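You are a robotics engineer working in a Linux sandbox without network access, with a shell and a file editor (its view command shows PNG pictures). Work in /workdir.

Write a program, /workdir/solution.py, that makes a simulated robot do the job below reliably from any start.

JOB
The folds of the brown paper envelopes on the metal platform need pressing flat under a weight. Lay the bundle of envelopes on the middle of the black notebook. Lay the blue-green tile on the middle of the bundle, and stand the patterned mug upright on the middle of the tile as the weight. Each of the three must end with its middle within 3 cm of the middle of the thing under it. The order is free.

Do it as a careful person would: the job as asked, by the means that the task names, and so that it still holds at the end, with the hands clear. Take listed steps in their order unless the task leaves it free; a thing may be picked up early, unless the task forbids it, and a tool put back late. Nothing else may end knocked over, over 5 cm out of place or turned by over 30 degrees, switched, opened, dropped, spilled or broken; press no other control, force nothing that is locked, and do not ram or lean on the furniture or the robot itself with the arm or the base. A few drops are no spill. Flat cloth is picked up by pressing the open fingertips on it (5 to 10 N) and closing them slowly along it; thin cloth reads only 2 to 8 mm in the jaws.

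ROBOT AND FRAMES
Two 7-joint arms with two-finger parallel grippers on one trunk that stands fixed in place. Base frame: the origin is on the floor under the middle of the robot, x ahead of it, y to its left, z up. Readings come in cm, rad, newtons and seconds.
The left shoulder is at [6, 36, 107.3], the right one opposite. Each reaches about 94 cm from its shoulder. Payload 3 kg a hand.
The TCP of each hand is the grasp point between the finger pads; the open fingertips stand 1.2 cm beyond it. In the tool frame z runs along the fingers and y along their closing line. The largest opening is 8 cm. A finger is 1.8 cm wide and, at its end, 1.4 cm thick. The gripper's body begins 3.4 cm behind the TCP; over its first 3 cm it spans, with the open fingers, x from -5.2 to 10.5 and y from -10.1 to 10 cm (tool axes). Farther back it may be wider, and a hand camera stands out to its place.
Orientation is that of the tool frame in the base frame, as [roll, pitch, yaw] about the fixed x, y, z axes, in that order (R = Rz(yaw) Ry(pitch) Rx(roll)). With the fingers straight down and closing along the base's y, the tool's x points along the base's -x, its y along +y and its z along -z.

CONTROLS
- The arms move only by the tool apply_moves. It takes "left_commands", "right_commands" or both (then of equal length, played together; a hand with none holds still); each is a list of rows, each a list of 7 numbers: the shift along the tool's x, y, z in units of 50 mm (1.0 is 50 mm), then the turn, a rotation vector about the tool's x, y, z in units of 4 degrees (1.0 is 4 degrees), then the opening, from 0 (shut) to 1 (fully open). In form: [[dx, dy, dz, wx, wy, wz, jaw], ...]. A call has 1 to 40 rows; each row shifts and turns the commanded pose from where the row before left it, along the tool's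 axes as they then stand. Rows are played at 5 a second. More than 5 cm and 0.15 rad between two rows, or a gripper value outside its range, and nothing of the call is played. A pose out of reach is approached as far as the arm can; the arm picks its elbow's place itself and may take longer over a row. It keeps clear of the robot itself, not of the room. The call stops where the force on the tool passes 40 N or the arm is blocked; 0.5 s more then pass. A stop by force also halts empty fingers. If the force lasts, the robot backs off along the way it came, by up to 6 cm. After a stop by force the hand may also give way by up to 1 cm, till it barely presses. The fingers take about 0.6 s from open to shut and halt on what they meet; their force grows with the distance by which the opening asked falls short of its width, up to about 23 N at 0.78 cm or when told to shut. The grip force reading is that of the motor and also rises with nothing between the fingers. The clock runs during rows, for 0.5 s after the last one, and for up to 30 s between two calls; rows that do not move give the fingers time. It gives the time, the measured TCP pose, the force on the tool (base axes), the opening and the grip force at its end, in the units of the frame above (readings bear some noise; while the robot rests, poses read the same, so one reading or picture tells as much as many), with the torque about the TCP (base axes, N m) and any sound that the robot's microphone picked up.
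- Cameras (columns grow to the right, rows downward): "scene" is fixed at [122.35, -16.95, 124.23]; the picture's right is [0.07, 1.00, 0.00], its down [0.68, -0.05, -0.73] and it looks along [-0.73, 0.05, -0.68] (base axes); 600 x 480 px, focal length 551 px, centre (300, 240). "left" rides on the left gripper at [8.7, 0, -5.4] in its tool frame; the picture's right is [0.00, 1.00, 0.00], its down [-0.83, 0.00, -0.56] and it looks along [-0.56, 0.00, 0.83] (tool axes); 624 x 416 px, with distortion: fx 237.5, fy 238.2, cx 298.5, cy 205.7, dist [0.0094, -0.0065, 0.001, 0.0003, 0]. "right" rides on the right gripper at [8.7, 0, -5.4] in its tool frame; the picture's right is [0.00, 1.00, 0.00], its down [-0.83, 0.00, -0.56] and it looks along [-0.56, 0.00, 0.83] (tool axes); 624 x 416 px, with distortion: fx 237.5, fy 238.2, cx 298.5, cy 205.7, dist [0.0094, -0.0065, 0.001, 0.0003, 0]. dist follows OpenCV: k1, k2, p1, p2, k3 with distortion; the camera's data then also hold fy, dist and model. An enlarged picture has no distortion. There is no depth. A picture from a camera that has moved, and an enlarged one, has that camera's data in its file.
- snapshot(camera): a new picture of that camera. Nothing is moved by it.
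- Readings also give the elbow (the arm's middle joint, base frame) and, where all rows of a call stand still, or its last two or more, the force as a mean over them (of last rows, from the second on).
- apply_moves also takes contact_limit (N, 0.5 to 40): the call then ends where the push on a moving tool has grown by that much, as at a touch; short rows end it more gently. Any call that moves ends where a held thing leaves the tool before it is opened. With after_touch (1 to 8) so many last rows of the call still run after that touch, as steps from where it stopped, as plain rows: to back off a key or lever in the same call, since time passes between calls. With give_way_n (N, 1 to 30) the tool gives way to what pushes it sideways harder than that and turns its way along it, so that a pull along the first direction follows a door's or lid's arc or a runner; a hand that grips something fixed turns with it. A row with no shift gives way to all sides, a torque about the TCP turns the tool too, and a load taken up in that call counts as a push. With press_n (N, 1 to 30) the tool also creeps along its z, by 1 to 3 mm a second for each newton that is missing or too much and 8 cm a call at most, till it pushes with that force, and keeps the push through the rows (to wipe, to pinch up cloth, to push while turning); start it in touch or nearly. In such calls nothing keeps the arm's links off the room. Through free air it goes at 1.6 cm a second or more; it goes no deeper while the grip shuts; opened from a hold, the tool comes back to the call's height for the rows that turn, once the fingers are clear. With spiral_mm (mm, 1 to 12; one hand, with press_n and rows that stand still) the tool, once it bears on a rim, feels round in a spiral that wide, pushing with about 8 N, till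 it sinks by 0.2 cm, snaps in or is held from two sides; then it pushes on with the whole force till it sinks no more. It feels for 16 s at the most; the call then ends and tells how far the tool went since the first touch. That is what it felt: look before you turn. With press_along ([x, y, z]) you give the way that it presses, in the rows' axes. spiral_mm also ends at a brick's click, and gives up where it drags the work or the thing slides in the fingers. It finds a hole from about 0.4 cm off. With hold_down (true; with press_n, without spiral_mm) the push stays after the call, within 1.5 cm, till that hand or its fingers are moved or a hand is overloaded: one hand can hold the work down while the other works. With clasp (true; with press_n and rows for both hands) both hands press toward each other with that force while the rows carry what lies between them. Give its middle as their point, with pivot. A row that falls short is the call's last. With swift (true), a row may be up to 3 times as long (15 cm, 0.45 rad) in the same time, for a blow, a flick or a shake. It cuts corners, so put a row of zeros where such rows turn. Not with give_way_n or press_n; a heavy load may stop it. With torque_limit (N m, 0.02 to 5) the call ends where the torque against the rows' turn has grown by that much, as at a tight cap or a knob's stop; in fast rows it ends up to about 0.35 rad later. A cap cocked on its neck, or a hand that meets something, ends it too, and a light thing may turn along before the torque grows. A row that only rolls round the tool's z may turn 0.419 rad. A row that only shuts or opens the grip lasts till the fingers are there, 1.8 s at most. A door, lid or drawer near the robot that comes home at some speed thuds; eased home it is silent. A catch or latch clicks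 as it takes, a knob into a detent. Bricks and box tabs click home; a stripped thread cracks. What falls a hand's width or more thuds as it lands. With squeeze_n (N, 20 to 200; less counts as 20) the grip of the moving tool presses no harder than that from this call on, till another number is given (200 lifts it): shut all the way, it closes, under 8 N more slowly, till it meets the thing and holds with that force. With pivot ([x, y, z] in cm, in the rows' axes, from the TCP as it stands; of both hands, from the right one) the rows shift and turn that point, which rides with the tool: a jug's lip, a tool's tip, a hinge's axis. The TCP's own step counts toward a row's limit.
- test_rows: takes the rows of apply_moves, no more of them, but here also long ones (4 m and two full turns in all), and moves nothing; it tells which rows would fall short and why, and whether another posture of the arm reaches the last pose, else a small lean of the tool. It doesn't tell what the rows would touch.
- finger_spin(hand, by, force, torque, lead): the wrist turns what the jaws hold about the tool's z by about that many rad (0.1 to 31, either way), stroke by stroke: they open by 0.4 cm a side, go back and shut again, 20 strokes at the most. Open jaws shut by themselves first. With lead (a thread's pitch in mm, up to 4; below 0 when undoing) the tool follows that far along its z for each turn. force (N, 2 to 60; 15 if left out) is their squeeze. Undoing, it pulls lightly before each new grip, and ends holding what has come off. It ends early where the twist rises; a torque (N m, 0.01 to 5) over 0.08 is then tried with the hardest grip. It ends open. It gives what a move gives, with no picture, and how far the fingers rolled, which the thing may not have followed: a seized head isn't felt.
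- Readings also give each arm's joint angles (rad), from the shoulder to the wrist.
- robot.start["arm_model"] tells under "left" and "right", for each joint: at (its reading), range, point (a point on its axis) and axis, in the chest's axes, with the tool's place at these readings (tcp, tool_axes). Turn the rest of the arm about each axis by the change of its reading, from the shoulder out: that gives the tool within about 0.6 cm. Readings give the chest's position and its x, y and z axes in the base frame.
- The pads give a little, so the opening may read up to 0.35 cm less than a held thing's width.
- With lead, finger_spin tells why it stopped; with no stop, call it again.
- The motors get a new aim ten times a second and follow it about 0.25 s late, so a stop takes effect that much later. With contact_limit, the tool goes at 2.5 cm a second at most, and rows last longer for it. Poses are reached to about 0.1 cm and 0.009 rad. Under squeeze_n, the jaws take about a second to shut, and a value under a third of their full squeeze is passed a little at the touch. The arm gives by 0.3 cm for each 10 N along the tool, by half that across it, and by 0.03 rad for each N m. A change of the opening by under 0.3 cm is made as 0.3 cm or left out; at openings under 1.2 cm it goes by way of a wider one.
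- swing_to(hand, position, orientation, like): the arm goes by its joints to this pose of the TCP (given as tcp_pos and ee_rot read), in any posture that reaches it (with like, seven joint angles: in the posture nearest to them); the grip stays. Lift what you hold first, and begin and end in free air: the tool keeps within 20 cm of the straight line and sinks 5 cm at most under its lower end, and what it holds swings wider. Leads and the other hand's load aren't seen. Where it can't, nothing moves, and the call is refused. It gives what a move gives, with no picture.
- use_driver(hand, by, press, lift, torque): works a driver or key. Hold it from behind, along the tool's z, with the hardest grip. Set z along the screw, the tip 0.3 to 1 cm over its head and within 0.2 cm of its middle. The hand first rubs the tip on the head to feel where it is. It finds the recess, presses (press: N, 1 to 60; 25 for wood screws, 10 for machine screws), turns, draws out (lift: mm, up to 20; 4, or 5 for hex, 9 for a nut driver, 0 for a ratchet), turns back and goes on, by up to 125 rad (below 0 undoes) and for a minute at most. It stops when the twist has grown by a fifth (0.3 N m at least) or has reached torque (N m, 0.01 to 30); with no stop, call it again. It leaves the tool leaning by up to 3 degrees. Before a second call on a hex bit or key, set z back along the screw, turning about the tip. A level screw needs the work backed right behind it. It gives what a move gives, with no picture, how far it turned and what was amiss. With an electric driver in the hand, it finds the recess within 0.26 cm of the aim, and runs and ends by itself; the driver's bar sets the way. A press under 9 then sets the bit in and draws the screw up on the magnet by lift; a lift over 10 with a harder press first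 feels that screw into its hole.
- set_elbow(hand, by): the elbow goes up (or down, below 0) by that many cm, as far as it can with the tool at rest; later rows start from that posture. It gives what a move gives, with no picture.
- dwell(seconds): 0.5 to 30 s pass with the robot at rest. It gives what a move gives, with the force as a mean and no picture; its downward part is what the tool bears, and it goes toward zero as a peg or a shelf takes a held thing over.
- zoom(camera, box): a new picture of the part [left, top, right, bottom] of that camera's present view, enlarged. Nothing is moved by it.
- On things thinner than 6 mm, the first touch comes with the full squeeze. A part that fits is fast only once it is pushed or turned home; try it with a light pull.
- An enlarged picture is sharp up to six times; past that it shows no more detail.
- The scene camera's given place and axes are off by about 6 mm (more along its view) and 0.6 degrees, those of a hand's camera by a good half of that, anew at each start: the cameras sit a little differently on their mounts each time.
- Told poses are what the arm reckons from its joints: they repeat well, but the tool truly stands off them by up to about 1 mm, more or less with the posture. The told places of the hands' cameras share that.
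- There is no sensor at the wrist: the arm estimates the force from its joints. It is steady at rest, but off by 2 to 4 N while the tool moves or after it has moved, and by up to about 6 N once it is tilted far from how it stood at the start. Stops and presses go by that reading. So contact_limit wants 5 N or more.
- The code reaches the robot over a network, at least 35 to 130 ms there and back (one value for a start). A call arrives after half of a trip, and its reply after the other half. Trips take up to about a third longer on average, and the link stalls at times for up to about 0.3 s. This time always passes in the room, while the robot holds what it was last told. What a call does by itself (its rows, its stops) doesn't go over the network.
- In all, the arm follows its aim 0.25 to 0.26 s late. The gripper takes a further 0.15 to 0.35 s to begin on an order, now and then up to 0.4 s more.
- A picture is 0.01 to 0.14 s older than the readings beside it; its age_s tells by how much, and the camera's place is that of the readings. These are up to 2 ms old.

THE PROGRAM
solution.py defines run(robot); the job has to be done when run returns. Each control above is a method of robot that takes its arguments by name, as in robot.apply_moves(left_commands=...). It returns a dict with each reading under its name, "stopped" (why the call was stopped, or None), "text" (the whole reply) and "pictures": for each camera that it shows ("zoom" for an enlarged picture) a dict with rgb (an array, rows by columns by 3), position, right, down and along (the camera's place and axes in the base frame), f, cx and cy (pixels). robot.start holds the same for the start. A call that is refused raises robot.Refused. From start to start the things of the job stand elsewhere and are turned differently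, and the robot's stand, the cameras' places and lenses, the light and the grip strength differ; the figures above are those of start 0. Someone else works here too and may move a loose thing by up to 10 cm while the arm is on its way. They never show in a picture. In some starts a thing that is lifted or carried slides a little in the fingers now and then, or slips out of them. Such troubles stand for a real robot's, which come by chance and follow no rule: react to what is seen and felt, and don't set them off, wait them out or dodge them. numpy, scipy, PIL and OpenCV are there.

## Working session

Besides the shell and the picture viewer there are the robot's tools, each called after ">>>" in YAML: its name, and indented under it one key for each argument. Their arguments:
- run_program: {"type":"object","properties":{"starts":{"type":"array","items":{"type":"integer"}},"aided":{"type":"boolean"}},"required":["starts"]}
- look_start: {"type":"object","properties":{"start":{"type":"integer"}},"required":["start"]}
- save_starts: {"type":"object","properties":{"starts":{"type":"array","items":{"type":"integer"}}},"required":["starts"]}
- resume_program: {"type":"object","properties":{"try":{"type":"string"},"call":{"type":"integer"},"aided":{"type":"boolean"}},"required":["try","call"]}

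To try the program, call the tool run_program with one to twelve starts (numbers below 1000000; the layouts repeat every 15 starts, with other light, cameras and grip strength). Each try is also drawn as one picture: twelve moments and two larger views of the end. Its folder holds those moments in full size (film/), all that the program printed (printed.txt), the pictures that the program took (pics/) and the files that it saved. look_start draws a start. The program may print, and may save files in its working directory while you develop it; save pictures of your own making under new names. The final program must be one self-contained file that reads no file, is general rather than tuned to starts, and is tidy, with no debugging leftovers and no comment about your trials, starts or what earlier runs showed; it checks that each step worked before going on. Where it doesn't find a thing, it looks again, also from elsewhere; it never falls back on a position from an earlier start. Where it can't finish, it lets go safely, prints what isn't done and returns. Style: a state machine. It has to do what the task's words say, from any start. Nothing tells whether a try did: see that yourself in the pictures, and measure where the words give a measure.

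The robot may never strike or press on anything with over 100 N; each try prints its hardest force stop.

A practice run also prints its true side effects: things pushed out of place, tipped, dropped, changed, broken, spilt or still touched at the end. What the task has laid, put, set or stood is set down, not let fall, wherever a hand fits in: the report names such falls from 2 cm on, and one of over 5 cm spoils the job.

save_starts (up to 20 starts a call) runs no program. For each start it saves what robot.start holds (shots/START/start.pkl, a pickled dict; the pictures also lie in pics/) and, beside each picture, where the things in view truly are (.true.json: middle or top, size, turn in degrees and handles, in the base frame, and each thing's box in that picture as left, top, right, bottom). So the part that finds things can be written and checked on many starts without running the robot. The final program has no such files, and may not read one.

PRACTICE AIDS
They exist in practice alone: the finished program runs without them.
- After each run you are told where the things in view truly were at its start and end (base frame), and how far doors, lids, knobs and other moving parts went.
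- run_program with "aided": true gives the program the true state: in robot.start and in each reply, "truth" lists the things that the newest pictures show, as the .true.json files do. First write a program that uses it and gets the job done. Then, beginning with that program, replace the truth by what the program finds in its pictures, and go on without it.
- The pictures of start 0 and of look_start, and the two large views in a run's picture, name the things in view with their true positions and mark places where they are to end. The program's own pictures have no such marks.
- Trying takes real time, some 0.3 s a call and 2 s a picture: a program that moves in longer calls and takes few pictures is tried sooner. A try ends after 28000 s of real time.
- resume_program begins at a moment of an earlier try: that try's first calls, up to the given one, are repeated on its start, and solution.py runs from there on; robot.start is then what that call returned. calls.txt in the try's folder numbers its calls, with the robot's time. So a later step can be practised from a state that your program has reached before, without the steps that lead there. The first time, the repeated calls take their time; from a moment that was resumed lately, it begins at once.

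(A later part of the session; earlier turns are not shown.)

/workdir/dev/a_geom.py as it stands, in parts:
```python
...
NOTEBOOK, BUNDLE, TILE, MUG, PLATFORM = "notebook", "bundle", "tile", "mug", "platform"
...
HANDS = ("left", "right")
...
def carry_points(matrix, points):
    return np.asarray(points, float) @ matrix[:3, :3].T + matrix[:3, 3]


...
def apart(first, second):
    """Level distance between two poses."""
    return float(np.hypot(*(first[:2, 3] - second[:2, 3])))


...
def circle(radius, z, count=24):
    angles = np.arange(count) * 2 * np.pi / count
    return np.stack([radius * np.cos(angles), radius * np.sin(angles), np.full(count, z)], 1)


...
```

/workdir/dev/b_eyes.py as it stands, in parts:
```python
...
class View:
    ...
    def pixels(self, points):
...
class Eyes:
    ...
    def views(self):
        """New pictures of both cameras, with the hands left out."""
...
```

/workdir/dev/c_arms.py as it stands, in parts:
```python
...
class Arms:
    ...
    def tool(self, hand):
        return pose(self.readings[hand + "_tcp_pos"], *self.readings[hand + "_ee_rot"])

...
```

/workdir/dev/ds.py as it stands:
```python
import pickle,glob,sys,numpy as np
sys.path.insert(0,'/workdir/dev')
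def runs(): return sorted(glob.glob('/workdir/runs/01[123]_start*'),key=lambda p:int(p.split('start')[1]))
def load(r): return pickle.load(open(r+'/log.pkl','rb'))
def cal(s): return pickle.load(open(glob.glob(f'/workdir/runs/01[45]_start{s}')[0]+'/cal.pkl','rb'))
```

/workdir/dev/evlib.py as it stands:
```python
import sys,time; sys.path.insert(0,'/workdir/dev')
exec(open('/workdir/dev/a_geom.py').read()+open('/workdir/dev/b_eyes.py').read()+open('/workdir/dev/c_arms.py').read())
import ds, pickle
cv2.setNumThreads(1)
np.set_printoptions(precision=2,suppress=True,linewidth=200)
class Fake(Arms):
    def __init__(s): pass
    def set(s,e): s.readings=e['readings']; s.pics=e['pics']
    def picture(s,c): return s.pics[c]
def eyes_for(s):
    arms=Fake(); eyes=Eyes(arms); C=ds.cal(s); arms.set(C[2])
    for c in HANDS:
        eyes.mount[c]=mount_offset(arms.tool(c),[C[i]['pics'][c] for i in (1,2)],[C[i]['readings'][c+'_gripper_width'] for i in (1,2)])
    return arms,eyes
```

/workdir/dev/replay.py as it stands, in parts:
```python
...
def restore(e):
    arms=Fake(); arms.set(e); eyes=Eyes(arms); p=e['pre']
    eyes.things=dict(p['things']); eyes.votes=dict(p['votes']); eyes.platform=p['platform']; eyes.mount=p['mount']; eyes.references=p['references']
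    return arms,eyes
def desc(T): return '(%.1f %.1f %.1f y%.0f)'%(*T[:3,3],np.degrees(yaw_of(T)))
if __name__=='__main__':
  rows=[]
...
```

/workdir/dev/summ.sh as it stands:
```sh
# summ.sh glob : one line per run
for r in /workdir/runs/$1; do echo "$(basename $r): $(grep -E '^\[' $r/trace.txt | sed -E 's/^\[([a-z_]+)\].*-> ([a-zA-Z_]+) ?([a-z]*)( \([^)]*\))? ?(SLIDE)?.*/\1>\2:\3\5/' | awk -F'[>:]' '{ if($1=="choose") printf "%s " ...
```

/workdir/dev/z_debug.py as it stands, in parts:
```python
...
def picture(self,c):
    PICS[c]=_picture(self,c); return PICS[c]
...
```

```bash
cd /workdir/runs; sh ../dev/summ.sh '017*'; cut -c1-200 017_start17/trace.txt | sed -n '1,400p' | grep -n -E '^\[|look' | sed -n '1,130p'
```

```text
017_start17: H feel_platform <bundle> <tile> <mug> <mug> <mug> <mug> <mug> <mug> <mug> <mug> <mug> <mug> <mug> <mug> give_up  z=56.81
017_start18: H feel_platform <bundle> <tile> <mug> finish  z=56.84
017_start19: H feel_platform <bundle> <tile> <mug> finish  z=56.79
017_start20: H feel_platform <bundle> <tile> <tile> <mug> <mug> finish  z=56.78
017_start21: H feel_platform <bundle> A! <bundle> <tile> <mug> H finish  z=56.83
017_start22: H feel_platform <bundle> <tile> <mug> finish  z=56.81
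017_start23: H feel_platform <bundle> <tile> <tile> <tile> <mug> finish  z=56.81
017_start24: H feel_platform <bundle> <bundle> <tile> <mug> A! <mug> A! <tile> A! <mug> A! <tile> A! <mug> A! <mug> A! <tile> A! <mug> A! <tile> A! <mug> A! <tile> A! <mug> A! <mug> A! <mug> A! <tile> A! <mug> A! <tile> A! <mug> A! give_up  z=56.81
1:[calibrate] t=10 cpu=0.1 -> find_platform{'left': array([-0.21, -0.34, -0.28]), 'right': array([ 0.21,  0.17, -0.12])}
2:[find_platform] t=11 cpu=0.7 -> survey (55.0 -5.0 57.0 y-58 t0) z=57.00
3:    look0 n(50.1 4.7 57.0 y-45 t0) b(60.9 -15.6 57.0 y45 t0) t(70.7 -27.2 57.0 y45 t0) m(40.8 18.2 57.0 y125 t0) rim 0.88@32 0.38@32 handle 1.4/0.5
4:[survey] t=14 cpu=0.5 -> find_handle
5:    look1 n= b= t= m(40.7 18.4 57.0 y125 t0) rim 0.84@27 0.53@59 handle 3.9/0.4
6:[find_handle] t=22 cpu=0.5 -> choose
7:[choose] t=22 cpu=0.0 -> feel_platform
10:    look2 n= b= t= m= rim 0.81@45 0.40@24
14:[feel_platform] t=38 cpu=0.5 -> withdraw (55.0 -5.0 56.8 y-58 t0) z=56.81
15:[withdraw] t=42 cpu=0.0 -> survey
16:    look3 n(50.1 4.8 56.8 y-44 t0) b(61.1 -15.7 56.8 y45 t0) t(70.9 -27.3 56.8 y45 t0) m(40.8 18.2 56.8 y125 t0) rim 0.85@32 0.38@32 handle 3.9/0.1
17:[survey] t=46 cpu=0.5 -> choose
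18:[choose] t=46 cpu=0.1 -> approach bundle ('left', 'right') carry goal(50.1 4.8 58.1 y26 t0) score 7.1 (64.9 -4.2 58.2 y90 t8) (57.2 -27.3 58.2 y-90 t8)
19:    look4 n= b(61.0 -15.5 56.8 y46 t0) t= m? rim 0.27@15 0.42@41
20:    look5 n= b(61.1 -15.5 56.8 y45 t0) t= m? rim 0.13@5 0.21@6
21:    look6 n= b(61.0 -15.5 56.8 y45 t0) t= m? rim 0.00@49 0.00@69
22:    look7 n= b(61.1 -15.5 56.8 y45 t0) t= m? rim 0.00@49 0.00@69
23:[approach] t=57 cpu=1.7 -> grip
30:[grip] t=67 cpu=0.0 -> carry
32:    look8 n= t= m? rim 0.00@49 0.00@68
34:    look9 n= t? m? rim 0.00@46 0.00@57
37:[carry] t=76 cpu=0.7 -> set_down
39:[set_down] t=78 cpu=0.0 -> release
40:[release] t=80 cpu=0.0 -> withdraw
41:[withdraw] t=84 cpu=0.0 -> survey
42:    look10 n(50.2 4.9 56.8 y-44 t0) b(50.2 4.8 58.1 y25 t0) t(70.8 -27.2 56.8 y45 t0) m= rim 0.87@32 0.38@36 handle 4.0/0.1
43:[survey] t=89 cpu=0.5 -> choose
44:[choose] t=89 cpu=0.2 -> approach tile ('right',) carry goal(50.2 4.8 59.5 y-5 t0) score 6.7 (70.8 -27.2 58.1 y-135 t0)
45:    look11 n= b= t(70.8 -27.3 56.8 y45 t0) m= rim 0.86@45 0.36@22
46:    look12 n? b= t(70.8 -27.2 56.8 y45 t0) m= rim 0.86@45 0.16@7
47:    look13 n? b= t(70.8 -27.2 56.8 y45 t0) m= rim 0.86@45 0.00@70
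48:    look14 n? b= t(70.8 -27.2 56.8 y45 t0) m= rim 0.86@45 0.00@70
49:[approach] t=102 cpu=1.6 -> grip
55:[grip] t=110 cpu=0.0 -> carry
57:    look15 n? b= m= rim 0.86@45 0.00@70
59:    look16 n? b= m= rim 0.86@45 0.00@59
61:    look17 n= b= m= rim 0.86@45 0.00@49
63:    look18 n= b= m= rim 0.86@45 0.00@39
66:[carry] t=125 cpu=1.4 -> set_down
68:[set_down] t=127 cpu=0.0 -> release
69:[release] t=129 cpu=0.0 -> withdraw
70:[withdraw] t=133 cpu=0.0 -> survey
71:    look19 n(50.1 4.8 56.8 y-44 t0) b(50.2 4.8 58.1 y25 t0) t(50.2 4.9 59.5 y-5 t0) m= rim 0.87@32 0.41@38 handle 4.0/0.2
72:[survey] t=138 cpu=0.5 -> choose
73:[choose] t=138 cpu=0.2 -> approach mug ('right',) carry goal(50.6 4.2 60.3 y125 t0) score 7.7 (42.9 15.1 65.0 y-145 t7)
74:    look20 n= b= t= m(41.0 18.3 56.8 y125 t0) rim 0.85@45 0.79@17 handle 7.6/-0.1
75:    look21 n= b= t= m= rim 0.85@45 0.79@16 handle 8.5/0.3
76:    look22 n= b= t= m= rim 0.71@45 0.65@13 handle 7.6/0.3
77:    look23 n= b= t= m= rim 0.70@45 0.65@13 handle 7.8/0.3
78:[approach] t=153 cpu=2.2 -> grip
83:[grip] t=164 cpu=0.0 -> carry
85:    look24 n= b= t=
87:    look25 n= b= t=
89:[carry] t=172 cpu=0.5 -> set_down
92:[set_down] t=176 cpu=0.0 -> release
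93:[release] t=177 cpu=0.0 -> withdraw
94:[withdraw] t=181 cpu=0.0 -> survey
95:    look26 n(50.1 4.6 56.8 y-45 t0) b(50.0 5.3 58.1 y26 t0) t(54.4 -1.8 58.9 y22 t14) m(50.2 4.3 59.5 y125 t0) rim 0.87@28 0.72@38 handle 3.5/0.8
96:[survey] t=185 cpu=0.7 -> choose
97:[choose] t=185 cpu=0.2 -> approach mug ('right',) carry goal(59.2 -11.8 56.8 y125 t0) score 9.4 (52.4 1.2 67.7 y-145 t7)
98:    look27 n= b= t= m(50.7 4.3 59.5 y125 t0) rim 0.81@56 0.73@15 handle 4.5/1.1
99:    look28 n= b= t= m= rim 0.81@56 0.81@16 handle 4.2/0.9
100:    look29 n= b= t= m= rim 0.72@56 0.66@13 handle 4.1/0.8
101:    look30 n= b= t= m= rim 0.71@56 0.66@13 handle 4.0/0.8
102:[approach] t=198 cpu=2.0 -> grip
107:[grip] t=209 cpu=0.0 -> carry
109:    look31 n= b= t=
111:    look32 n= b= t?
113:[carry] t=216 cpu=0.5 -> set_down
115:[set_down] t=224 cpu=0.0 -> release
116:[release] t=226 cpu=0.0 -> withdraw
117:[withdraw] t=230 cpu=0.0 -> survey
118:    look33 n(50.1 4.6 56.8 y-45 t0) b(50.0 5.3 58.1 y26 t0) t(54.4 -2.0 58.9 y21 t13) m(59.1 -11.7 56.8 y120 t0) rim 0.73@39 0.88@32 handle 2.7/0.3
119:[survey] t=234 cpu=0.6 -> choose
120:[choose] t=234 cpu=0.3 -> approach mug ('right',) carry goal(59.2 -11.8 56.8 y120 t0) score 9.9 (60.9 -14.9 65.0 y-150 t7)
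121:    look34 n= b= t= m(59.4 -11.7 56.8 y125 t0) rim 0.80@68 0.85@17 handle 4.3/0.0
122:    look35 n= b= t= m(59.2 -11.5 56.8 y125 t0) rim 0.80@68 0.83@16 handle 5.5/0.1
123:    look36 n= b= t= m= rim 0.68@72 0.63@13 handle 5.6/0.3
124:    look37 n= b= t= m(59.4 -11.7 56.8 y125 t0) rim 0.68@72 0.64@13 handle 6.0/0.6
125:[approach] t=246 cpu=1.9 -> grip
130:[grip] t=256 cpu=0.0 -> carry
133:[carry] t=259 cpu=0.0 -> set_down
135:[set_down] t=267 cpu=0.0 -> release
136:[release] t=269 cpu=0.0 -> withdraw
137:[withdraw] t=273 cpu=0.0 -> survey
138:    look38 n(50.1 4.6 56.8 y-45 t0) b(50.0 5.2 58.1 y26 t0) t(54.4 -2.2 58.8 y20 t13) m(59.2 -11.8 56.8 y115 t0) rim 0.74@39 0.88@32 handle 3.1/0.5
139:[survey] t=277 cpu=0.6 -> choose
140:[choose] t=277 cpu=0.3 -> approach mug ('right',) carry goal(61.3 -15.2 56.8 y115 t0) score 9.9 (60.8 -15.2 65.0 y-155 t7)
141:    look39 n= b= t= m= rim 0.81@67 0.85@17 handle 4.5/0.5
142:    look40 n= b= t= m= rim 0.80@68 0.82@16 handle 4.7/0.3
143:    look41 n= b= t= m= rim 0.69@72 0.70@13 handle 4.7/0.4
144:    look42 n= b= t= m= rim 0.69@67 0.70@13 handle 4.8/0.3
145:[approach] t=288 cpu=1.8 -> grip
150:[grip] t=300 cpu=0.0 -> carry
153:[carry] t=304 cpu=0.0 -> set_down
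155:[set_down] t=312 cpu=0.0 -> release
156:[release] t=314 cpu=0.0 -> withdraw
157:[withdraw] t=318 cpu=0.0 -> survey
158:    look43 n(50.1 4.6 56.8 y-45 t0) b(49.9 5.3 58.1 y26 t0) t(54.4 -2.2 58.8 y20 t13) m(61.4 -15.4 56.8 y115 t0) rim 0.69@42 0.89@31 handle 3.1/0.5
159:[survey] t=323 cpu=0.5 -> choose
160:[choose] t=323 cpu=0.2 -> approach mug ('right',) carry goal(61.3 -15.2 56.8 y115 t0) score 10.0 (63.0 -18.8 65.0 y-155 t7)
161:    look44 n= b= t= m(61.5 -15.3 56.8 y115 t0) rim 0.78@76 0.85@17 handle 4.3/0.6
162:    look45 n= b= t= m= rim 0.78@76 0.86@16 handle 4.2/1.1
163:    look46 n= b= t= m(61.4 -15.4 56.8 y115 t0) rim 0.68@76 0.70@13 handle 4.5/0.2
164:    look47 n= b= t= m= rim 0.69@76 0.68@13 handle 4.3/0.2
165:[approach] t=334 cpu=1.8 -> grip
170:[grip] t=344 cpu=0.0 -> carry
172:[carry] t=347 cpu=0.0 -> set_down
174:[set_down] t=354 cpu=0.0 -> release
175:[release] t=356 cpu=0.0 -> withdraw
176:[withdraw] t=360 cpu=0.0 -> survey
177:    look48 n(50.1 4.6 56.8 y-45 t0) b(50.0 5.3 58.1 y26 t0) t(54.5 -2.3 58.8 y19 t13) m= rim 0.69@42 0.85@31 handle 3.2/0.9
178:[survey] t=365 cpu=0.6 -> choose
179:[choose] t=365 cpu=0.2 -> approach mug ('right',) carry goal(61.3 -15.2 56.8 y115 t0) score 10.0 (63.0 -18.8 65.0 y-155 t7)
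180:    look49 n= b= t= m(61.6 -15.5 56.8 y115 t0) rim 0.78@76 0.85@17 handle 4.0/0.7
181:    look50 n= b= t= m(61.4 -15.4 56.8 y115 t0) rim 0.78@76 0.83@16 handle 4.1/0.3
182:    look51 n= b= t= m= rim 0.68@76 0.70@13 handle 3.8/0.0
183:    look52 n= b= t= m= rim 0.70@76 0.70@13 handle 4.1/0.0
184:[approach] t=376 cpu=1.9 -> grip
189:[grip] t=387 cpu=0.0 -> carry
191:[carry] t=390 cpu=0.0 -> set_down
193:[set_down] t=397 cpu=0.0 -> release
194:[release] t=399 cpu=0.0 -> withdraw
195:[withdraw] t=403 cpu=0.0 -> survey
196:    look53 n(50.1 4.6 56.8 y-45 t0) b(50.0 5.2 58.1 y26 t0) t(54.2 -2.4 58.8 y18 t13) m(61.5 -15.6 56.8 y115 t0) rim 0.67@42 0.87@31 handle 3.0/0.7
197:[survey] t=408 cpu=0.6 -> choose
198:[choose] t=408 cpu=0.3 -> approach mug ('right',) carry goal(61.3 -15.2 56.8 y115 t0) score 10.0 (63.1 -19.0 65.0 y-155 t7)
199:    look54 n= b= t= m= rim 0.77@76 0.84@17 handle 4.1/0.7
200:    look55 n= b= t= m= rim 0.77@76 0.84@16 handle 4.3/0.6
201:    look56 n= b= t= m= rim 0.68@76 0.71@13 handle 4.0/0.3
```

View /workdir/runs/017_start17/film.png

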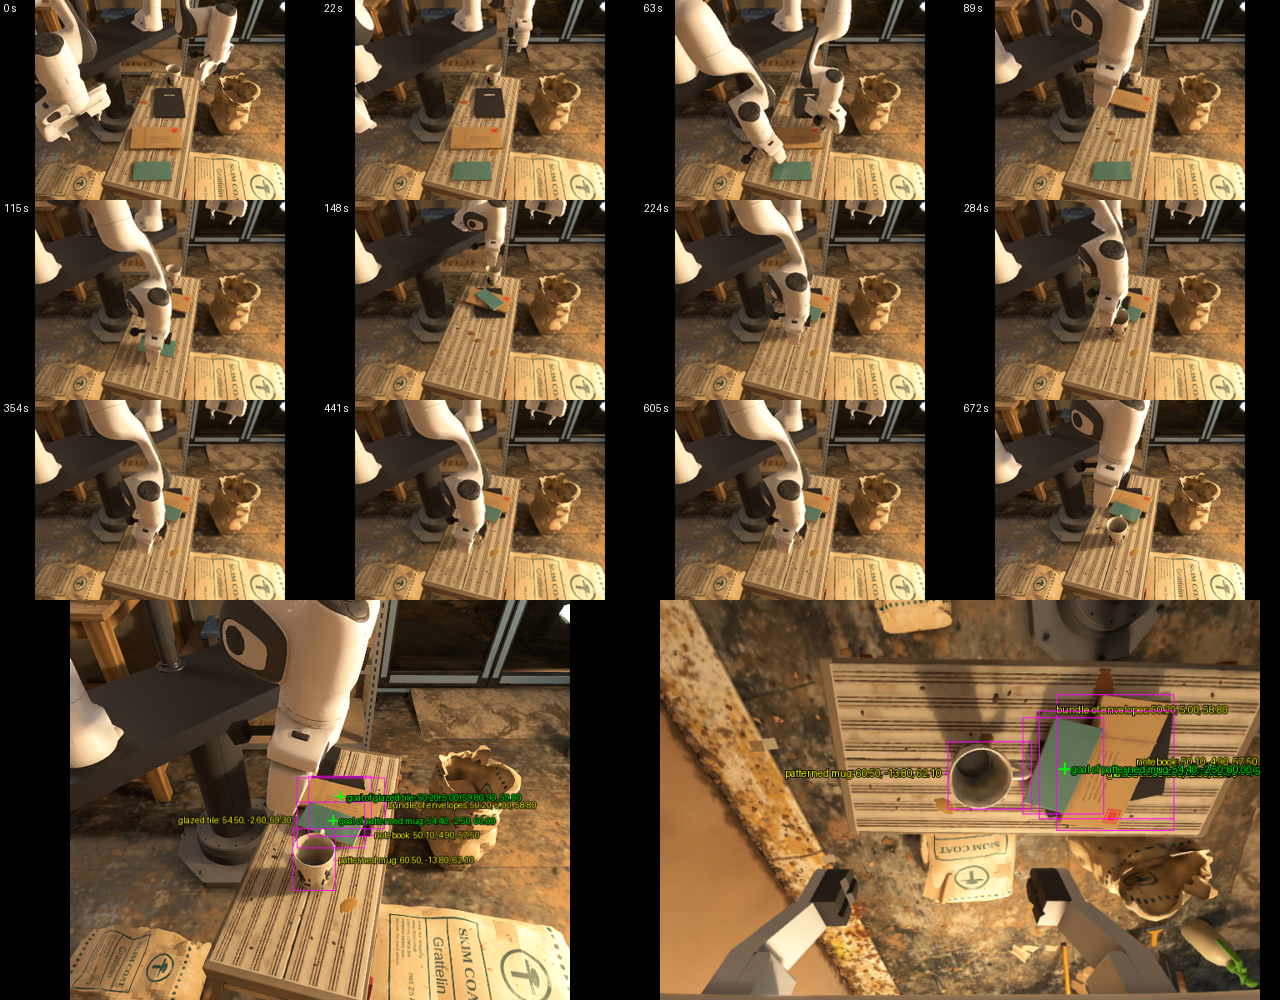

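```bash
cd /workdir/runs; sed -n '78,95p' 017_start17/trace.txt | cut -c1-200; echo; sed -n '78,120p' 017_start20/trace.txt | grep -v look| cut -c1-200 | head -0; echo; grep -E '^\[|look' 017_start24/trace.txt | cut -c1-200 | sed -n '14,95p'
cd ../dev; cat > pics.py <<'E'
import ds,sys,cv2,numpy as np
r=ds.glob.glob('/workdir/runs/'+sys.argv[1])[0]; L=ds.load(r); ims=[]
for a in sys.argv[2:]:
    im=L[int(a[:-1])]['pics']['left' if a[-1]=='l' else 'right']['rgb'].copy(); cv2.putText(im,a,(3,18),0,0.7,(255,255,0),2); ims.append(im)
while len(ims)%3: ims.append(ims[0]*0)
cv2.imwrite('/workdir/tmp/m1.png',np.vstack([np.hstack(ims[i:i+3]) for i in range(0,len(ims),3)])[...,::-1])
E
python pics.py 017_start17 24l 25l 26l 24r 25r 26r
```

```text
[approach] t=153 cpu=2.2 -> grip
      r [43.05, 15.29, 69.2] F[-1.1, 0.5, -0.2] w3.19   
      r [43.11, 15.21, 69.09] F[-1.1, 0.9, 0.2] w3.19   
      r [43.23, 15.12, 65.08] F[-1.1, -0.1, -0.9] w3.19   
      r [43.2, 15.14, 65.08] F[-1.5, 0.2, -1.4] w0.58   
[grip] t=164 cpu=0.0 -> carry
      r [43.11, 15.14, 69.65] F[-2.0, 1.1, -5.6] w0.58   
    look24 n= b= t=
      r [48.19, 7.81, 69.54] F[-1.4, 0.5, -2.9] w0.58   
    look25 n= b= t=
      r [52.84, 1.15, 69.63] F[-0.4, 2.7, -3.4] w0.58   
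[carry] t=172 cpu=0.5 -> set_down
      r [52.9, 1.11, 69.11] F[0.5, 2.1, -2.6] w0.58  stopped in row 7 (right hand): TOUCH 
      r [52.92, 1.1, 69.12] F[0.5, 1.8, -3.2] w0.58  stopped in row 3 (right hand): TOUCH 
[set_down] t=176 cpu=0.0 -> release
[release] t=177 cpu=0.0 -> withdraw
[withdraw] t=181 cpu=0.0 -> survey
    look26 n(50.1 4.6 56.8 y-45 t0) b(50.0 5.3 58.1 y26 t0) t(54.4 -1.8 58.9 y22 t14) m(50.2 4.3 59.5 y125 t0) rim 0.87@28 0.72@38 handle 3.5/0.8


    look4 n= b(60.5 -8.3 56.8 y46 t0) t= m? rim 0.37@16 0.41@55
    look5 n= b(60.5 -8.3 56.8 y46 t0) t= m? rim 0.14@10 0.20@10
    look6 n= b(60.6 -8.2 56.8 y45 t0) t= m? rim 0.00@51 0.00@70
    look7 n= b(60.4 -8.3 56.8 y45 t0) t= m? rim 0.00@51 0.00@70
[approach] t=57 cpu=1.7 -> grip
[grip] t=68 cpu=0.0 -> carry
    look8 n? t= m? rim 0.00@51 0.00@70
    look9 n= t? m? rim 0.00@43 0.00@61
[carry] t=77 cpu=0.7 -> set_down
[set_down] t=79 cpu=0.0 -> release
[release] t=81 cpu=0.0 -> withdraw
[withdraw] t=85 cpu=0.0 -> survey
    look10 n(44.9 12.1 56.8 y74 t0) b(44.2 4.8 58.1 y44 t0) t(70.2 -23.1 56.8 y45 t0) m= rim 0.87@30 0.42@46 handle 4.1/1.1
[survey] t=90 cpu=0.5 -> choose
[choose] t=90 cpu=0.1 -> approach bundle ('left', 'right') carry goal(44.9 12.1 58.1 y44 t0) score 7.8 (48.3 16.2 59.5 y89 t8) (40.1 -6.7 59.5 y-91 t8)
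    look11 n= b(44.4 4.6 58.1 y45 t0) t= m= rim 0.57@24 0.31@19
    look12 n= b(44.7 4.8 58.1 y45 t0) t? m? rim 0.16@6 0.14@8
    look13 n= b(45.0 4.8 58.1 y47 t0) t? m? rim 0.00@34 0.00@50
    look14 n= b(44.5 4.2 58.1 y47 t0) t? m? rim 0.00@34 0.00@51
[approach] t=101 cpu=1.7 -> grip
[grip] t=112 cpu=0.0 -> carry
    look15 n= t? m? rim 0.00@33 0.00@51
[carry] t=116 cpu=0.4 -> set_down
[set_down] t=118 cpu=0.0 -> release
[release] t=120 cpu=0.0 -> withdraw
[withdraw] t=124 cpu=0.0 -> survey
    look16 n(45.1 11.7 56.8 y74 t0) b(44.8 12.3 58.1 y42 t0) t(70.1 -23.1 56.8 y45 t0) m= rim 0.87@30 0.45@36 handle 4.0/1.0
[survey] t=129 cpu=0.5 -> choose
[choose] t=129 cpu=0.1 -> approach tile ('right',) carry goal(44.8 12.3 59.5 y32 t0) score 7.4 (70.1 -23.1 58.1 y-135 t0)
    look17 n= b= t(70.4 -23.3 56.8 y45 t0) m= rim 0.86@49 0.34@18
    look18 n= b= t(70.4 -23.2 56.8 y45 t0) m= rim 0.87@49 0.18@12
    look19 n= b= t(70.4 -23.2 56.8 y45 t0) m= rim 0.87@49 0.00@74
    look20 n= b= t(70.4 -23.2 56.8 y45 t0) m= rim 0.87@49 0.00@74
[approach] t=142 cpu=1.7 -> grip
[grip] t=150 cpu=0.0 -> carry
    look21 n= b= m= rim 0.88@49 0.00@74
    look22 n= b= m= rim 0.87@49 0.00@65
    look23 n= b= m= rim 0.87@49 0.00@55
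    look24 n= b= m= rim 0.87@49 0.00@46
    look25 n= b= m= rim 0.87@49 0.00@37
[carry] t=168 cpu=1.7 -> set_down
[set_down] t=170 cpu=0.0 -> release
[release] t=172 cpu=0.0 -> withdraw
[withdraw] t=176 cpu=0.0 -> survey
    look26 n(45.1 11.7 56.8 y73 t0) b(44.7 12.3 58.1 y41 t0) t(44.8 12.4 59.5 y30 t0) m= rim 0.89@30 0.46@35 handle 4.0/0.9
[survey] t=181 cpu=0.5 -> choose
[choose] t=181 cpu=0.3 -> approach mug ('left',) carry goal(45.4 11.7 60.3 y130 t0) score 7.6 (32.4 13.7 65.0 y35 t7)
    look27 n= b(47.6 15.2 58.1 y42 t0) t= m= rim 0.74@17 0.53@62 handle 5.1/0.8
[approach] t=190 cpu=0.5 -> withdraw
[withdraw] t=190 cpu=0.0 -> survey
    look28 n(45.1 11.8 56.8 y74 t0) b(44.7 12.4 58.1 y41 t0) t(44.8 12.4 59.5 y30 t0) m= rim 0.88@30 0.45@35 handle 5.1/1.1
[survey] t=197 cpu=0.6 -> choose
[choose] t=197 cpu=0.3 -> approach mug ('left',) carry goal(45.4 11.8 60.3 y130 t0) score 7.6 (32.4 13.7 65.0 y35 t7)
    look29 n? b(48.7 16.3 58.1 y42 t0) t= m= rim 0.77@17 0.52@62 handle 5.3/1.0
[approach] t=207 cpu=0.5 -> withdraw
[withdraw] t=207 cpu=0.0 -> survey
    look30 n(45.2 11.7 56.8 y74 t0) b(48.8 16.1 58.1 y43 t0) t(44.9 12.4 59.5 y30 t0) m= rim 0.87@30 0.47@35 handle 5.2/0.9
[survey] t=214 cpu=0.5 -> choose
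[choose] t=214 cpu=0.4 -> approach tile ('right',) carry goal(54.8 -7.0 56.8 y30 t0) score 9.2 (44.9 12.4 60.8 y-150 t0)
    look31 n= b(44.7 12.2 58.1 y42 t0) t(44.9 12.2 59.5 y32 t0) m= rim 0.89@49 0.43@17
[approach] t=222 cpu=0.4 -> withdraw
[withdraw] t=222 cpu=0.0 -> survey
    look32 n(45.1 11.7 56.8 y74 t0) b(44.8 12.3 58.1 y42 t0) t(44.9 12.3 59.5 y30 t0) m= rim 0.86@30 0.46@35 handle 5.1/1.0
[survey] t=227 cpu=0.5 -> choose
[choose] t=227 cpu=0.2 -> approach mug ('left',) carry goal(45.4 11.7 60.3 y130 t0) score 7.6 (32.4 13.7 65.0 y35 t7)
    look33 n? b(48.5 16.1 58.1 y42 t0) t= m= rim 0.76@17 0.50@62 handle 5.2/0.9
[approach] t=237 cpu=0.5 -> withdraw
[withdraw] t=237 cpu=0.0 -> survey
    look34 n(45.0 11.7 56.8 y74 t0) b(48.6 15.9 58.1 y42 t0) t(44.8 12.4 59.5 y30 t0) m= rim 0.88@30 0.45@40 handle 5.3/0.9
[survey] t=243 cpu=0.5 -> choose
[choose] t=243 cpu=0.4 -> approach tile ('right',) carry goal(54.8 -7.0 56.8 y30 t0) score 9.2 (44.8 12.4 60.8 y-150 t0)
    look35 n= b(44.7 12.2 58.1 y42 t0) t(44.8 12.3 59.5 y32 t0) m= rim 0.88@49 0.44@14
[approach] t=252 cpu=0.4 -> withdraw
[withdraw] t=252 cpu=0.0 -> survey
    look36 n(45.2 11.6 56.8 y73 t0) b(44.7 12.3 58.1 y42 t0) t(44.9 12.4 59.5 y30 t0) m= rim 0.86@30 0.45@40 handle 5.3/0.9
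[survey] t=257 cpu=0.5 -> choose
[choose] t=257 cpu=0.2 -> approach mug ('left',) carry goal(45.4 11.8 60.3 y130 t0) score 7.6 (32.4 13.7 65.0 y35 t7)
    look37 n= b(48.1 15.8 58.1 y43 t0) t= m= rim 0.77@17 0.56@61 handle 5.5/0.9
[approach] t=267 cpu=0.5 -> withdraw
[withdraw] t=267 cpu=0.0 -> survey
    look38 n(45.1 11.8 56.8 y74 t0) b(44.8 12.4 58.1 y42 t0) t(44.9 12.4 59.5 y31 t0) m= rim 0.88@30 0.46@35 handle 5.6/1.0
[survey] t=273 cpu=0.5 -> choose
```

View /workdir/tmp/m1.png

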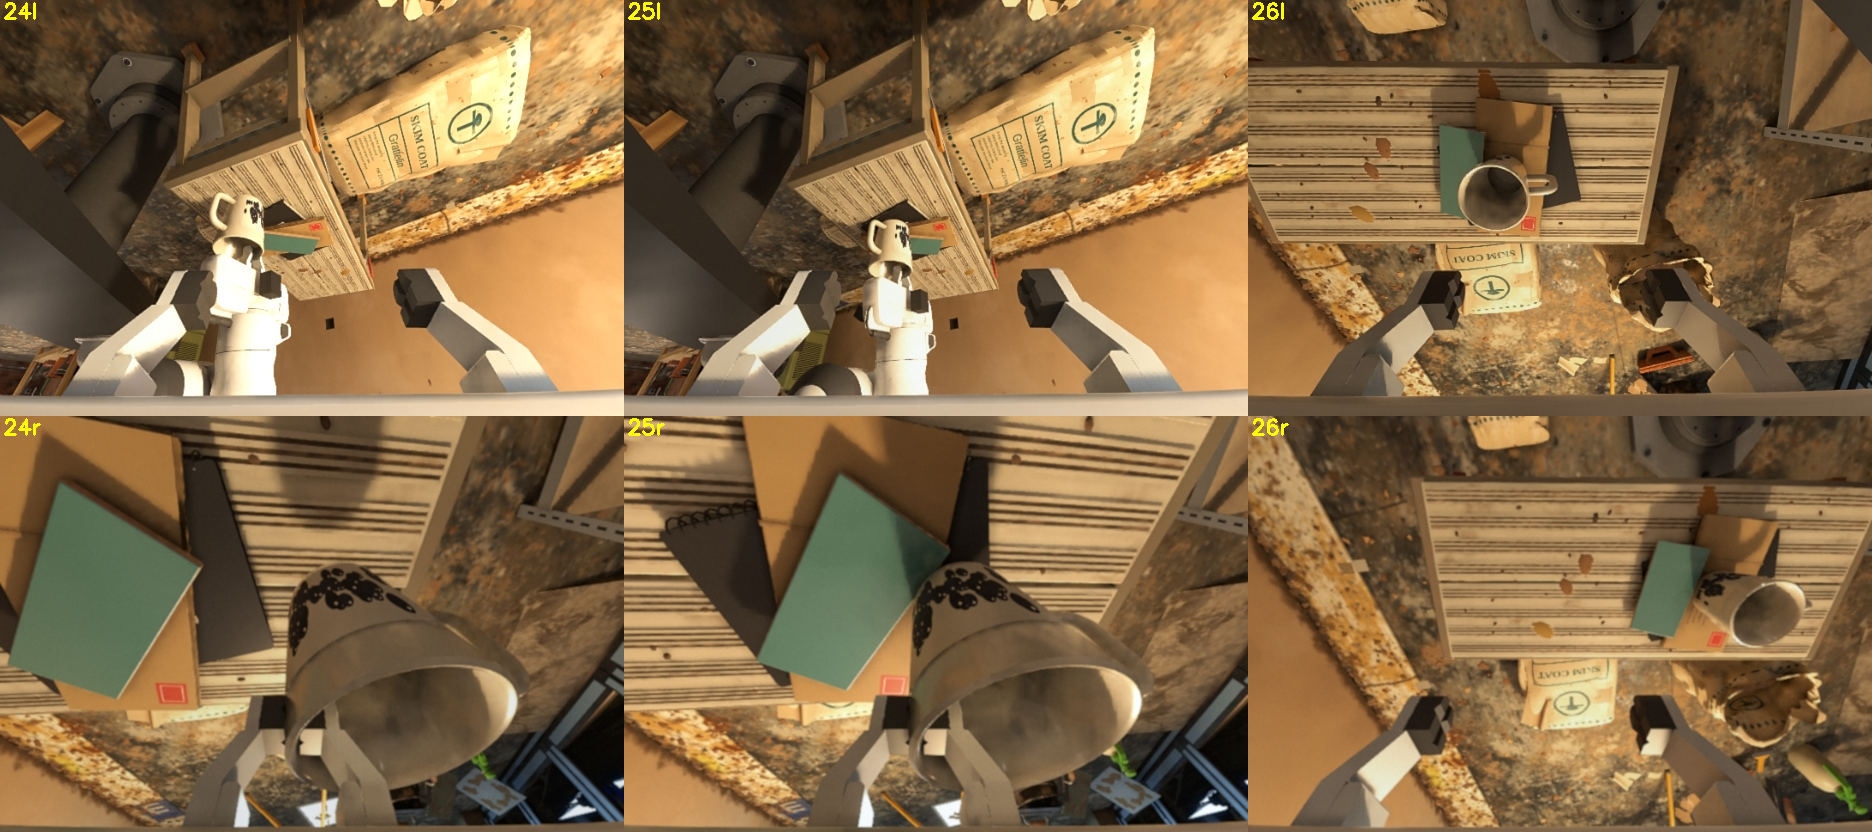

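```bash
cd /workdir/dev; export OMP_NUM_THREADS=1 OPENBLAS_NUM_THREADS=1; python replay.py 017_start24,27,b 017_start24,30,b 017_start24,14,b 017_start24,9,n; cd ../runs;  grep -A200 'approach mug' 017_start20/trace.txt | cut -c1-190 | grep -v 'look.* m= '; grep -A200 'approach tile' 017_start23/trace.txt | cut -c1-190 | grep -v 'look' | head -70
```

```text
017_start24,27,b {'mug', 'bundle', 'tile', 'notebook'} (47.6 15.2 58.1 y42) [0.35 0.41 0.25 0.34]
017_start24,30,b {'mug', 'bundle', 'tile', 'notebook'} (48.8 16.1 58.1 y43) [0.41 0.48 0.34 0.54]
017_start24,14,b {'bundle', 'notebook'} (44.5 4.2 58.1 y47) [0.3  0.37 0.28 0.33]
017_start24,9,n {'notebook'} (44.2 4.4 56.8 y74) [0.3  0.32 0.22 0.26]
[choose] t=169 cpu=0.2 -> approach mug ('right',) carry goal(46.9 8.2 60.3 y124 t0) score 7.6 (37.8 17.9 65.0 y-145 t7)
[approach] t=182 cpu=2.2 -> grip
      r [37.84, 17.95, 69.21] F[-1.6, -0.7, -0.7] w3.15   
      r [37.79, 17.81, 68.91] F[-1.2, -0.4, -0.2] w3.15   
      r [37.7, 18.0, 65.16] F[-0.9, 2.6, -0.7] w3.15   
      r [37.68, 17.98, 65.17] F[-0.7, 0.1, -0.5] w0.59   
[grip] t=194 cpu=0.0 -> carry
      r [37.79, 17.95, 69.75] F[-0.7, -2.3, 0.3] w0.00  stopped in row 9 (right hand): the held thing left the tool 
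[carry] t=196 cpu=0.0 -> set_down
[set_down] t=196 cpu=0.0 -> release
[release] t=199 cpu=0.0 -> withdraw
[withdraw] t=202 cpu=0.0 -> survey
    look30 n(46.4 8.4 56.8 y-45 t0) b(46.5 8.8 58.1 y26 t0) t(46.4 8.9 59.5 y4 t0) m(35.8 20.8 56.8 y125 t0) rim 0.87@31 0.42@37 handle 3.6/0.5
[survey] t=207 cpu=0.6 -> choose
[choose] t=207 cpu=0.3 -> approach mug ('right',) carry goal(46.9 8.2 60.3 y124 t0) score 7.6 (37.9 17.7 65.0 y-145 t7)
[approach] t=220 cpu=2.3 -> grip
      r [37.86, 17.66, 69.16] F[-1.4, 0.2, 0.1] w3.26   
      r [37.93, 17.71, 68.93] F[-0.7, 0.2, 0.2] w3.26   
      r [38.02, 17.65, 65.22] F[-1.0, 0.9, -1.1] w3.26   
      r [37.98, 17.62, 65.21] F[-1.3, -0.8, -0.9] w0.59   
[grip] t=230 cpu=0.0 -> carry
      r [38.03, 17.59, 69.7] F[-1.5, 1.0, -6.4] w0.59   
    look35 n= b= t=
      r [43.93, 10.79, 69.76] F[0.3, 2.1, -2.5] w0.59   
    look36 n= b= t=
      r [49.04, 4.94, 69.67] F[-2.4, 2.4, -3.4] w0.59   
[carry] t=238 cpu=0.5 -> set_down
      r [49.14, 4.9, 68.69] F[-0.7, -0.5, -3.8] w0.59  stopped in row 8 (right hand): TOUCH 
[set_down] t=240 cpu=0.0 -> release
[release] t=242 cpu=0.0 -> withdraw
[withdraw] t=246 cpu=0.0 -> survey
    look37 n(46.4 8.5 56.8 y-45 t0) b(46.5 8.8 58.1 y25 t0) t(46.4 8.9 59.5 y4 t0) m(47.1 8.3 60.3 y125 t0) rim 0.84@29 0.77@38 handle 4.0/1.2
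[survey] t=250 cpu=0.6 -> choose
[choose] t=250 cpu=0.0 -> finish
[choose] t=88 cpu=0.2 -> approach tile ('right',) carry goal(42.8 2.5 59.5 y16 t0) score 7.5 (73.2 -23.6 58.1 y-135 t0)
[approach] t=101 cpu=1.7 -> grip
      r [73.2, -23.58, 59.58] F[-0.9, -0.1, -0.4] w8.00   
      r [73.25, -23.7, 59.44] F[0.3, 0.9, -0.8] w8.00   
      r [73.31, -23.71, 58.05] F[0.1, 1.9, -1.0] w8.00  stopped in row 12 (right hand): TOUCH 
      r [73.17, -23.67, 58.07] F[1.6, 1.8, -1.2] w8.00   
      r [73.17, -23.68, 58.06] F[0.7, 1.7, -0.5] w7.47   
[grip] t=109 cpu=0.0 -> carry
      r [73.18, -23.71, 61.68] F[-0.4, -0.2, -4.4] w7.47   
      r [68.41, -19.51, 61.69] F[-0.4, 0.2, -0.7] w6.30  stopped in row 7 (right hand): the held thing left the tool 
[carry] t=114 cpu=0.3 -> set_down
[set_down] t=114 cpu=0.0 -> release
[release] t=116 cpu=0.0 -> withdraw
[withdraw] t=119 cpu=0.0 -> survey
[survey] t=124 cpu=0.5 -> choose
[choose] t=124 cpu=0.2 -> approach tile ('right',) carry goal(42.8 2.6 59.5 y15 t0) score 7.5 (70.3 -21.1 58.1 y-137 t0)
[approach] t=137 cpu=1.7 -> grip
      r [70.31, -21.2, 59.63] F[1.5, 2.2, -3.0] w8.00   
      r [70.37, -21.1, 59.43] F[0.0, 1.0, -1.5] w8.00   
      r [70.56, -21.09, 58.06] F[0.3, 1.4, 4.2] w8.00   
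      r [70.45, -21.01, 58.07] F[1.9, 1.2, 3.0] w7.98   
      r [70.38, -21.06, 58.07] F[-0.5, 3.7, 3.7] w7.47   
[grip] t=144 cpu=0.0 -> carry
      r [70.19, -21.08, 61.37] F[-1.2, 0.9, -4.4] w7.47   
      r [65.94, -17.49, 61.44] F[0.2, -0.6, -1.2] w6.28  stopped in row 7 (right hand): the held thing left the tool 
[carry] t=149 cpu=0.3 -> set_down
[set_down] t=149 cpu=0.0 -> release
[release] t=151 cpu=0.0 -> withdraw
[withdraw] t=155 cpu=0.0 -> survey
[survey] t=160 cpu=0.5 -> choose
[choose] t=160 cpu=0.2 -> approach tile ('right',) carry goal(42.8 2.6 59.5 y15 t0) score 7.6 (66.8 -18.3 58.1 y-141 t0)
[approach] t=172 cpu=1.7 -> grip
      r [66.81, -18.51, 59.74] F[1.6, 1.3, -1.5] w8.00   
      r [66.67, -18.25, 59.32] F[0.2, 1.4, -2.4] w8.00   
      r [66.83, -18.48, 58.06] F[-0.1, 1.7, -1.0] w8.00  stopped in row 11 (right hand): TOUCH 
      r [66.65, -18.31, 58.08] F[-0.4, 1.1, -0.7] w8.00   
      r [66.72, -18.38, 58.09] F[0.3, 1.6, -1.9] w7.47   
[grip] t=182 cpu=0.0 -> carry
      r [66.7, -18.37, 61.66] F[0.9, 1.2, -3.4] w7.47   
      r [59.95, -12.49, 61.76] F[-0.4, 0.3, -3.7] w7.47   
      r [53.17, -6.5, 61.64] F[-0.1, 0.6, -1.7] w7.47   
      r [46.45, -0.66, 61.75] F[0.5, 0.8, -3.9] w7.47   
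      r [42.81, 2.57, 61.71] F[-0.1, 1.0, -3.3] w7.47   
[carry] t=194 cpu=1.0 -> set_down
      r [42.82, 2.6, 60.78] F[-0.5, 1.3, -0.7] w7.47  stopped in row 9 (right hand): TOUCH 
[set_down] t=197 cpu=0.0 -> release
[release] t=198 cpu=0.0 -> withdraw
[withdraw] t=202 cpu=0.0 -> survey
[survey] t=207 cpu=0.5 -> choose
[choose] t=207 cpu=0.2 -> approach mug ('left',) carry goal(43.3 2.0 60.3 y126 t0) score 7.6 (41.3 20.6 65.0 y35 t7)
[approach] t=221 cpu=2.0 -> grip
      l [40.92, 20.35, 69.19] F[-0.5, -0.3, 0.2] w3.17   
      l [41.05, 20.47, 69.07] F[1.0, -0.8, -0.1] w3.17   
      l [41.12, 20.36, 65.01] F[0.2, 0.3, 0.0] w3.17   
      l [41.12, 20.37, 65.03] F[0.0, 0.7, 1.1] w0.54   
[grip] t=231 cpu=0.0 -> carry
      l [41.09, 20.32, 69.47] F[1.0, 0.5, -4.1] w0.54   
      l [42.97, 11.45, 69.45] F[0.0, -0.1, -3.9] w0.54   
      l [44.76, 2.63, 69.4] F[0.9, -2.6, -4.1] w0.54   
      l [45.63, -1.16, 69.38] F[0.6, -0.3, -3.8] w0.54   
[carry] t=241 cpu=0.5 -> set_down
      l [45.67, -1.21, 68.52] F[-0.2, -0.8, -3.3] w0.54  stopped in row 9 (left hand): TOUCH 
[set_down] t=243 cpu=0.0 -> release
[release] t=245 cpu=0.0 -> withdraw
[withdraw] t=249 cpu=0.0 -> survey
[survey] t=255 cpu=0.6 -> choose
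[choose] t=255 cpu=0.0 -> finish
```

View /workdir/tmp/m1.png

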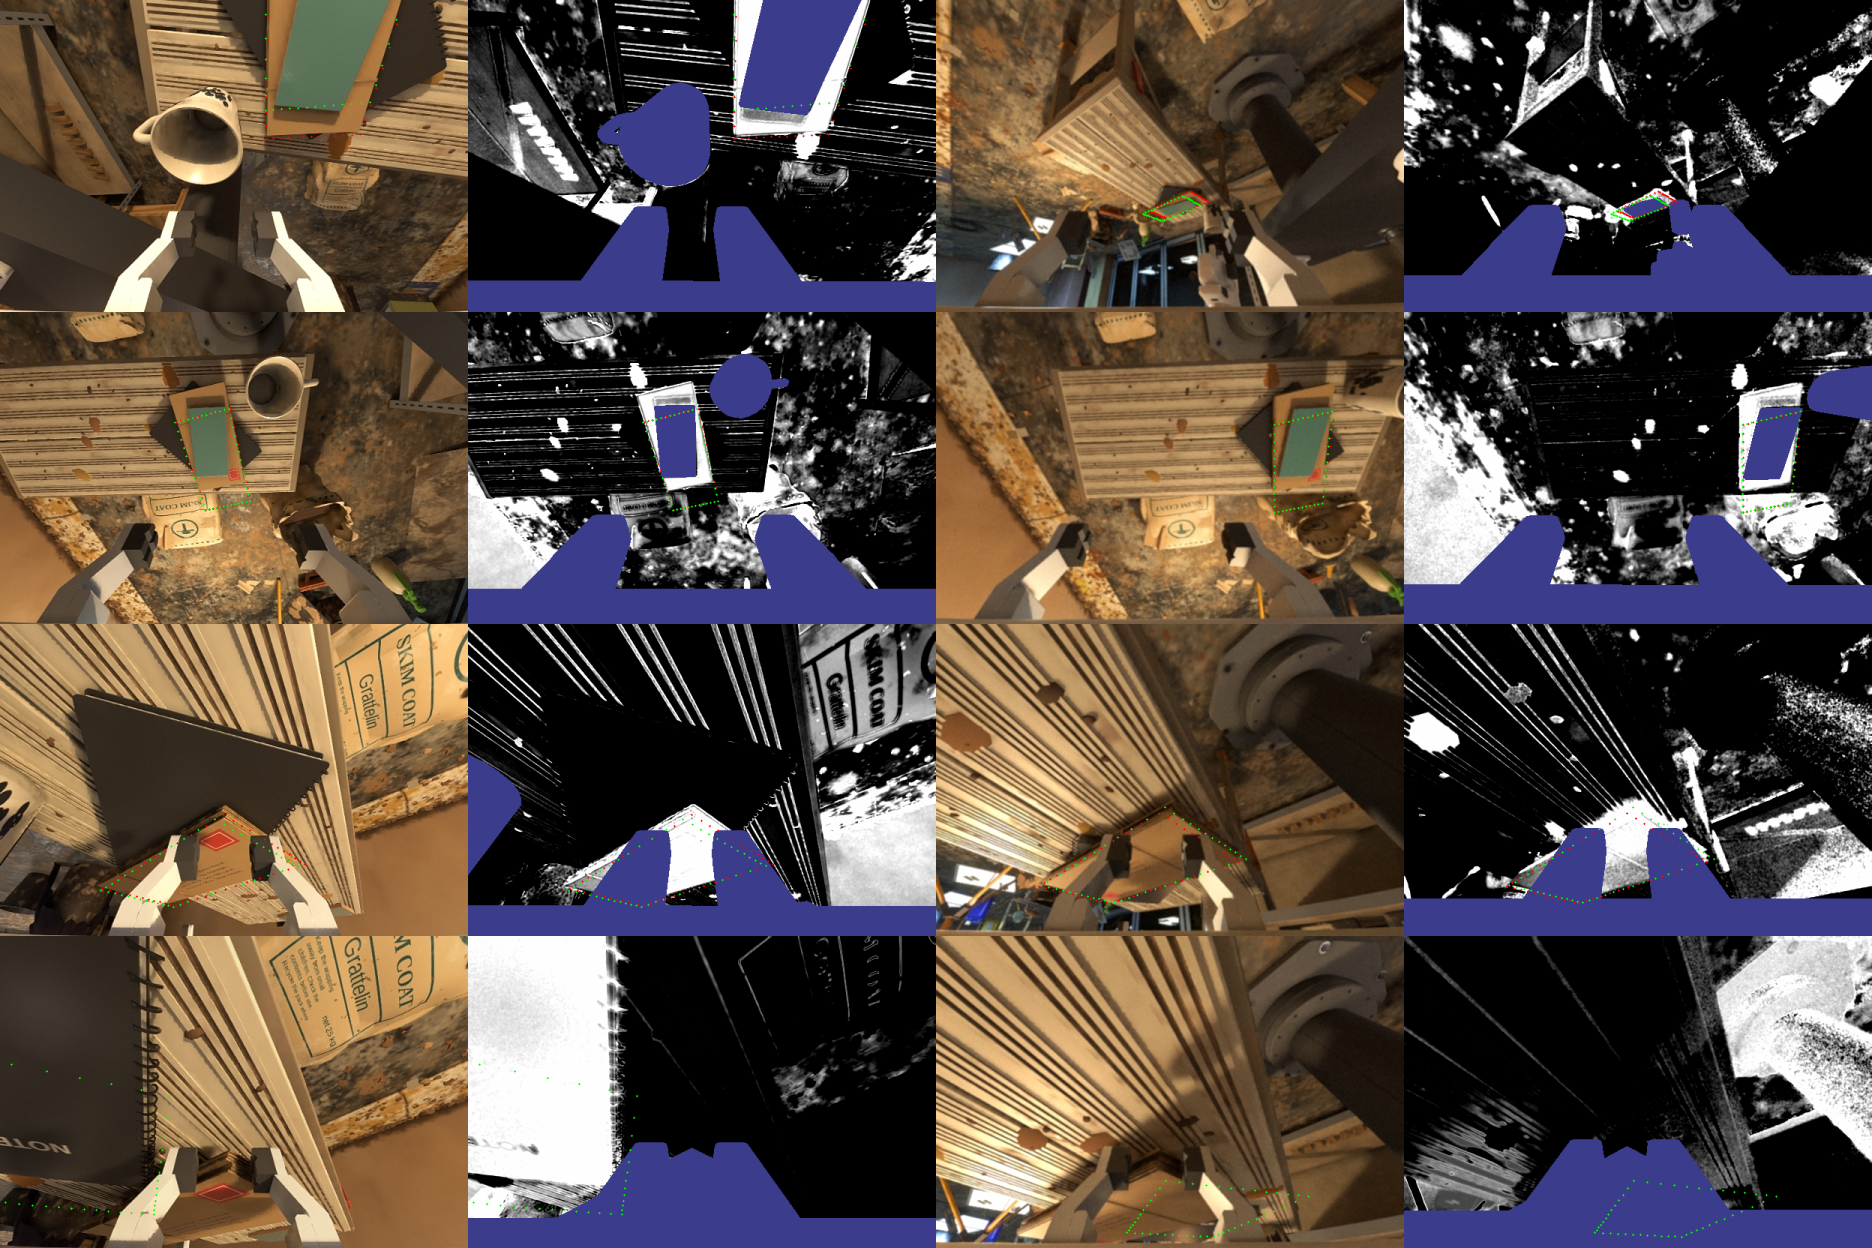

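```bash
cd /workdir/dev; export OMP_NUM_THREADS=1 OPENBLAS_NUM_THREADS=1; cat > slip0.py <<'E'
exec(open('/workdir/dev/replay.py').read().split("if __name__")[0])
ims=[]
for r in sorted(glob.glob('/workdir/runs/01[67]_start*')):
    L=ds.load(r); k=0
    for i,e in enumerate(L):
        if e['state']=='carry' and MUG not in e['names']:
            k+=1
            if k>(2 if r.endswith('17') else 1): break
            arms,eyes=restore(e); T=eyes.things[MUG]
            h=min(HANDS,key=lambda h:apart(arms.tool(h),T)); v=eyes.views()[h=='right']
            im=v.picture['rgb'].copy()
            for dz,col in ((0,(255,0,0)),(1.3,(0,255,0))):
                for p in v.pixels(carry_points(T,circle(4.05,10.5-dz,60))): cv2.circle(im,tuple(p.round().astype(int).tolist()),1,col,-1)
            cv2.putText(im,r[-7:]+' %d'%i,(3,18),0,0.7,(255,255,0),2); ims.append(im[60:])
while len(ims)%3: ims.append(ims[0]*0)
cv2.imwrite('/workdir/tmp/m1.png',np.vstack([np.hstack(ims[i:i+3]) for i in range(0,len(ims),3)])[...,::-1])
E
python slip0.py
```

```text
(no output)
```

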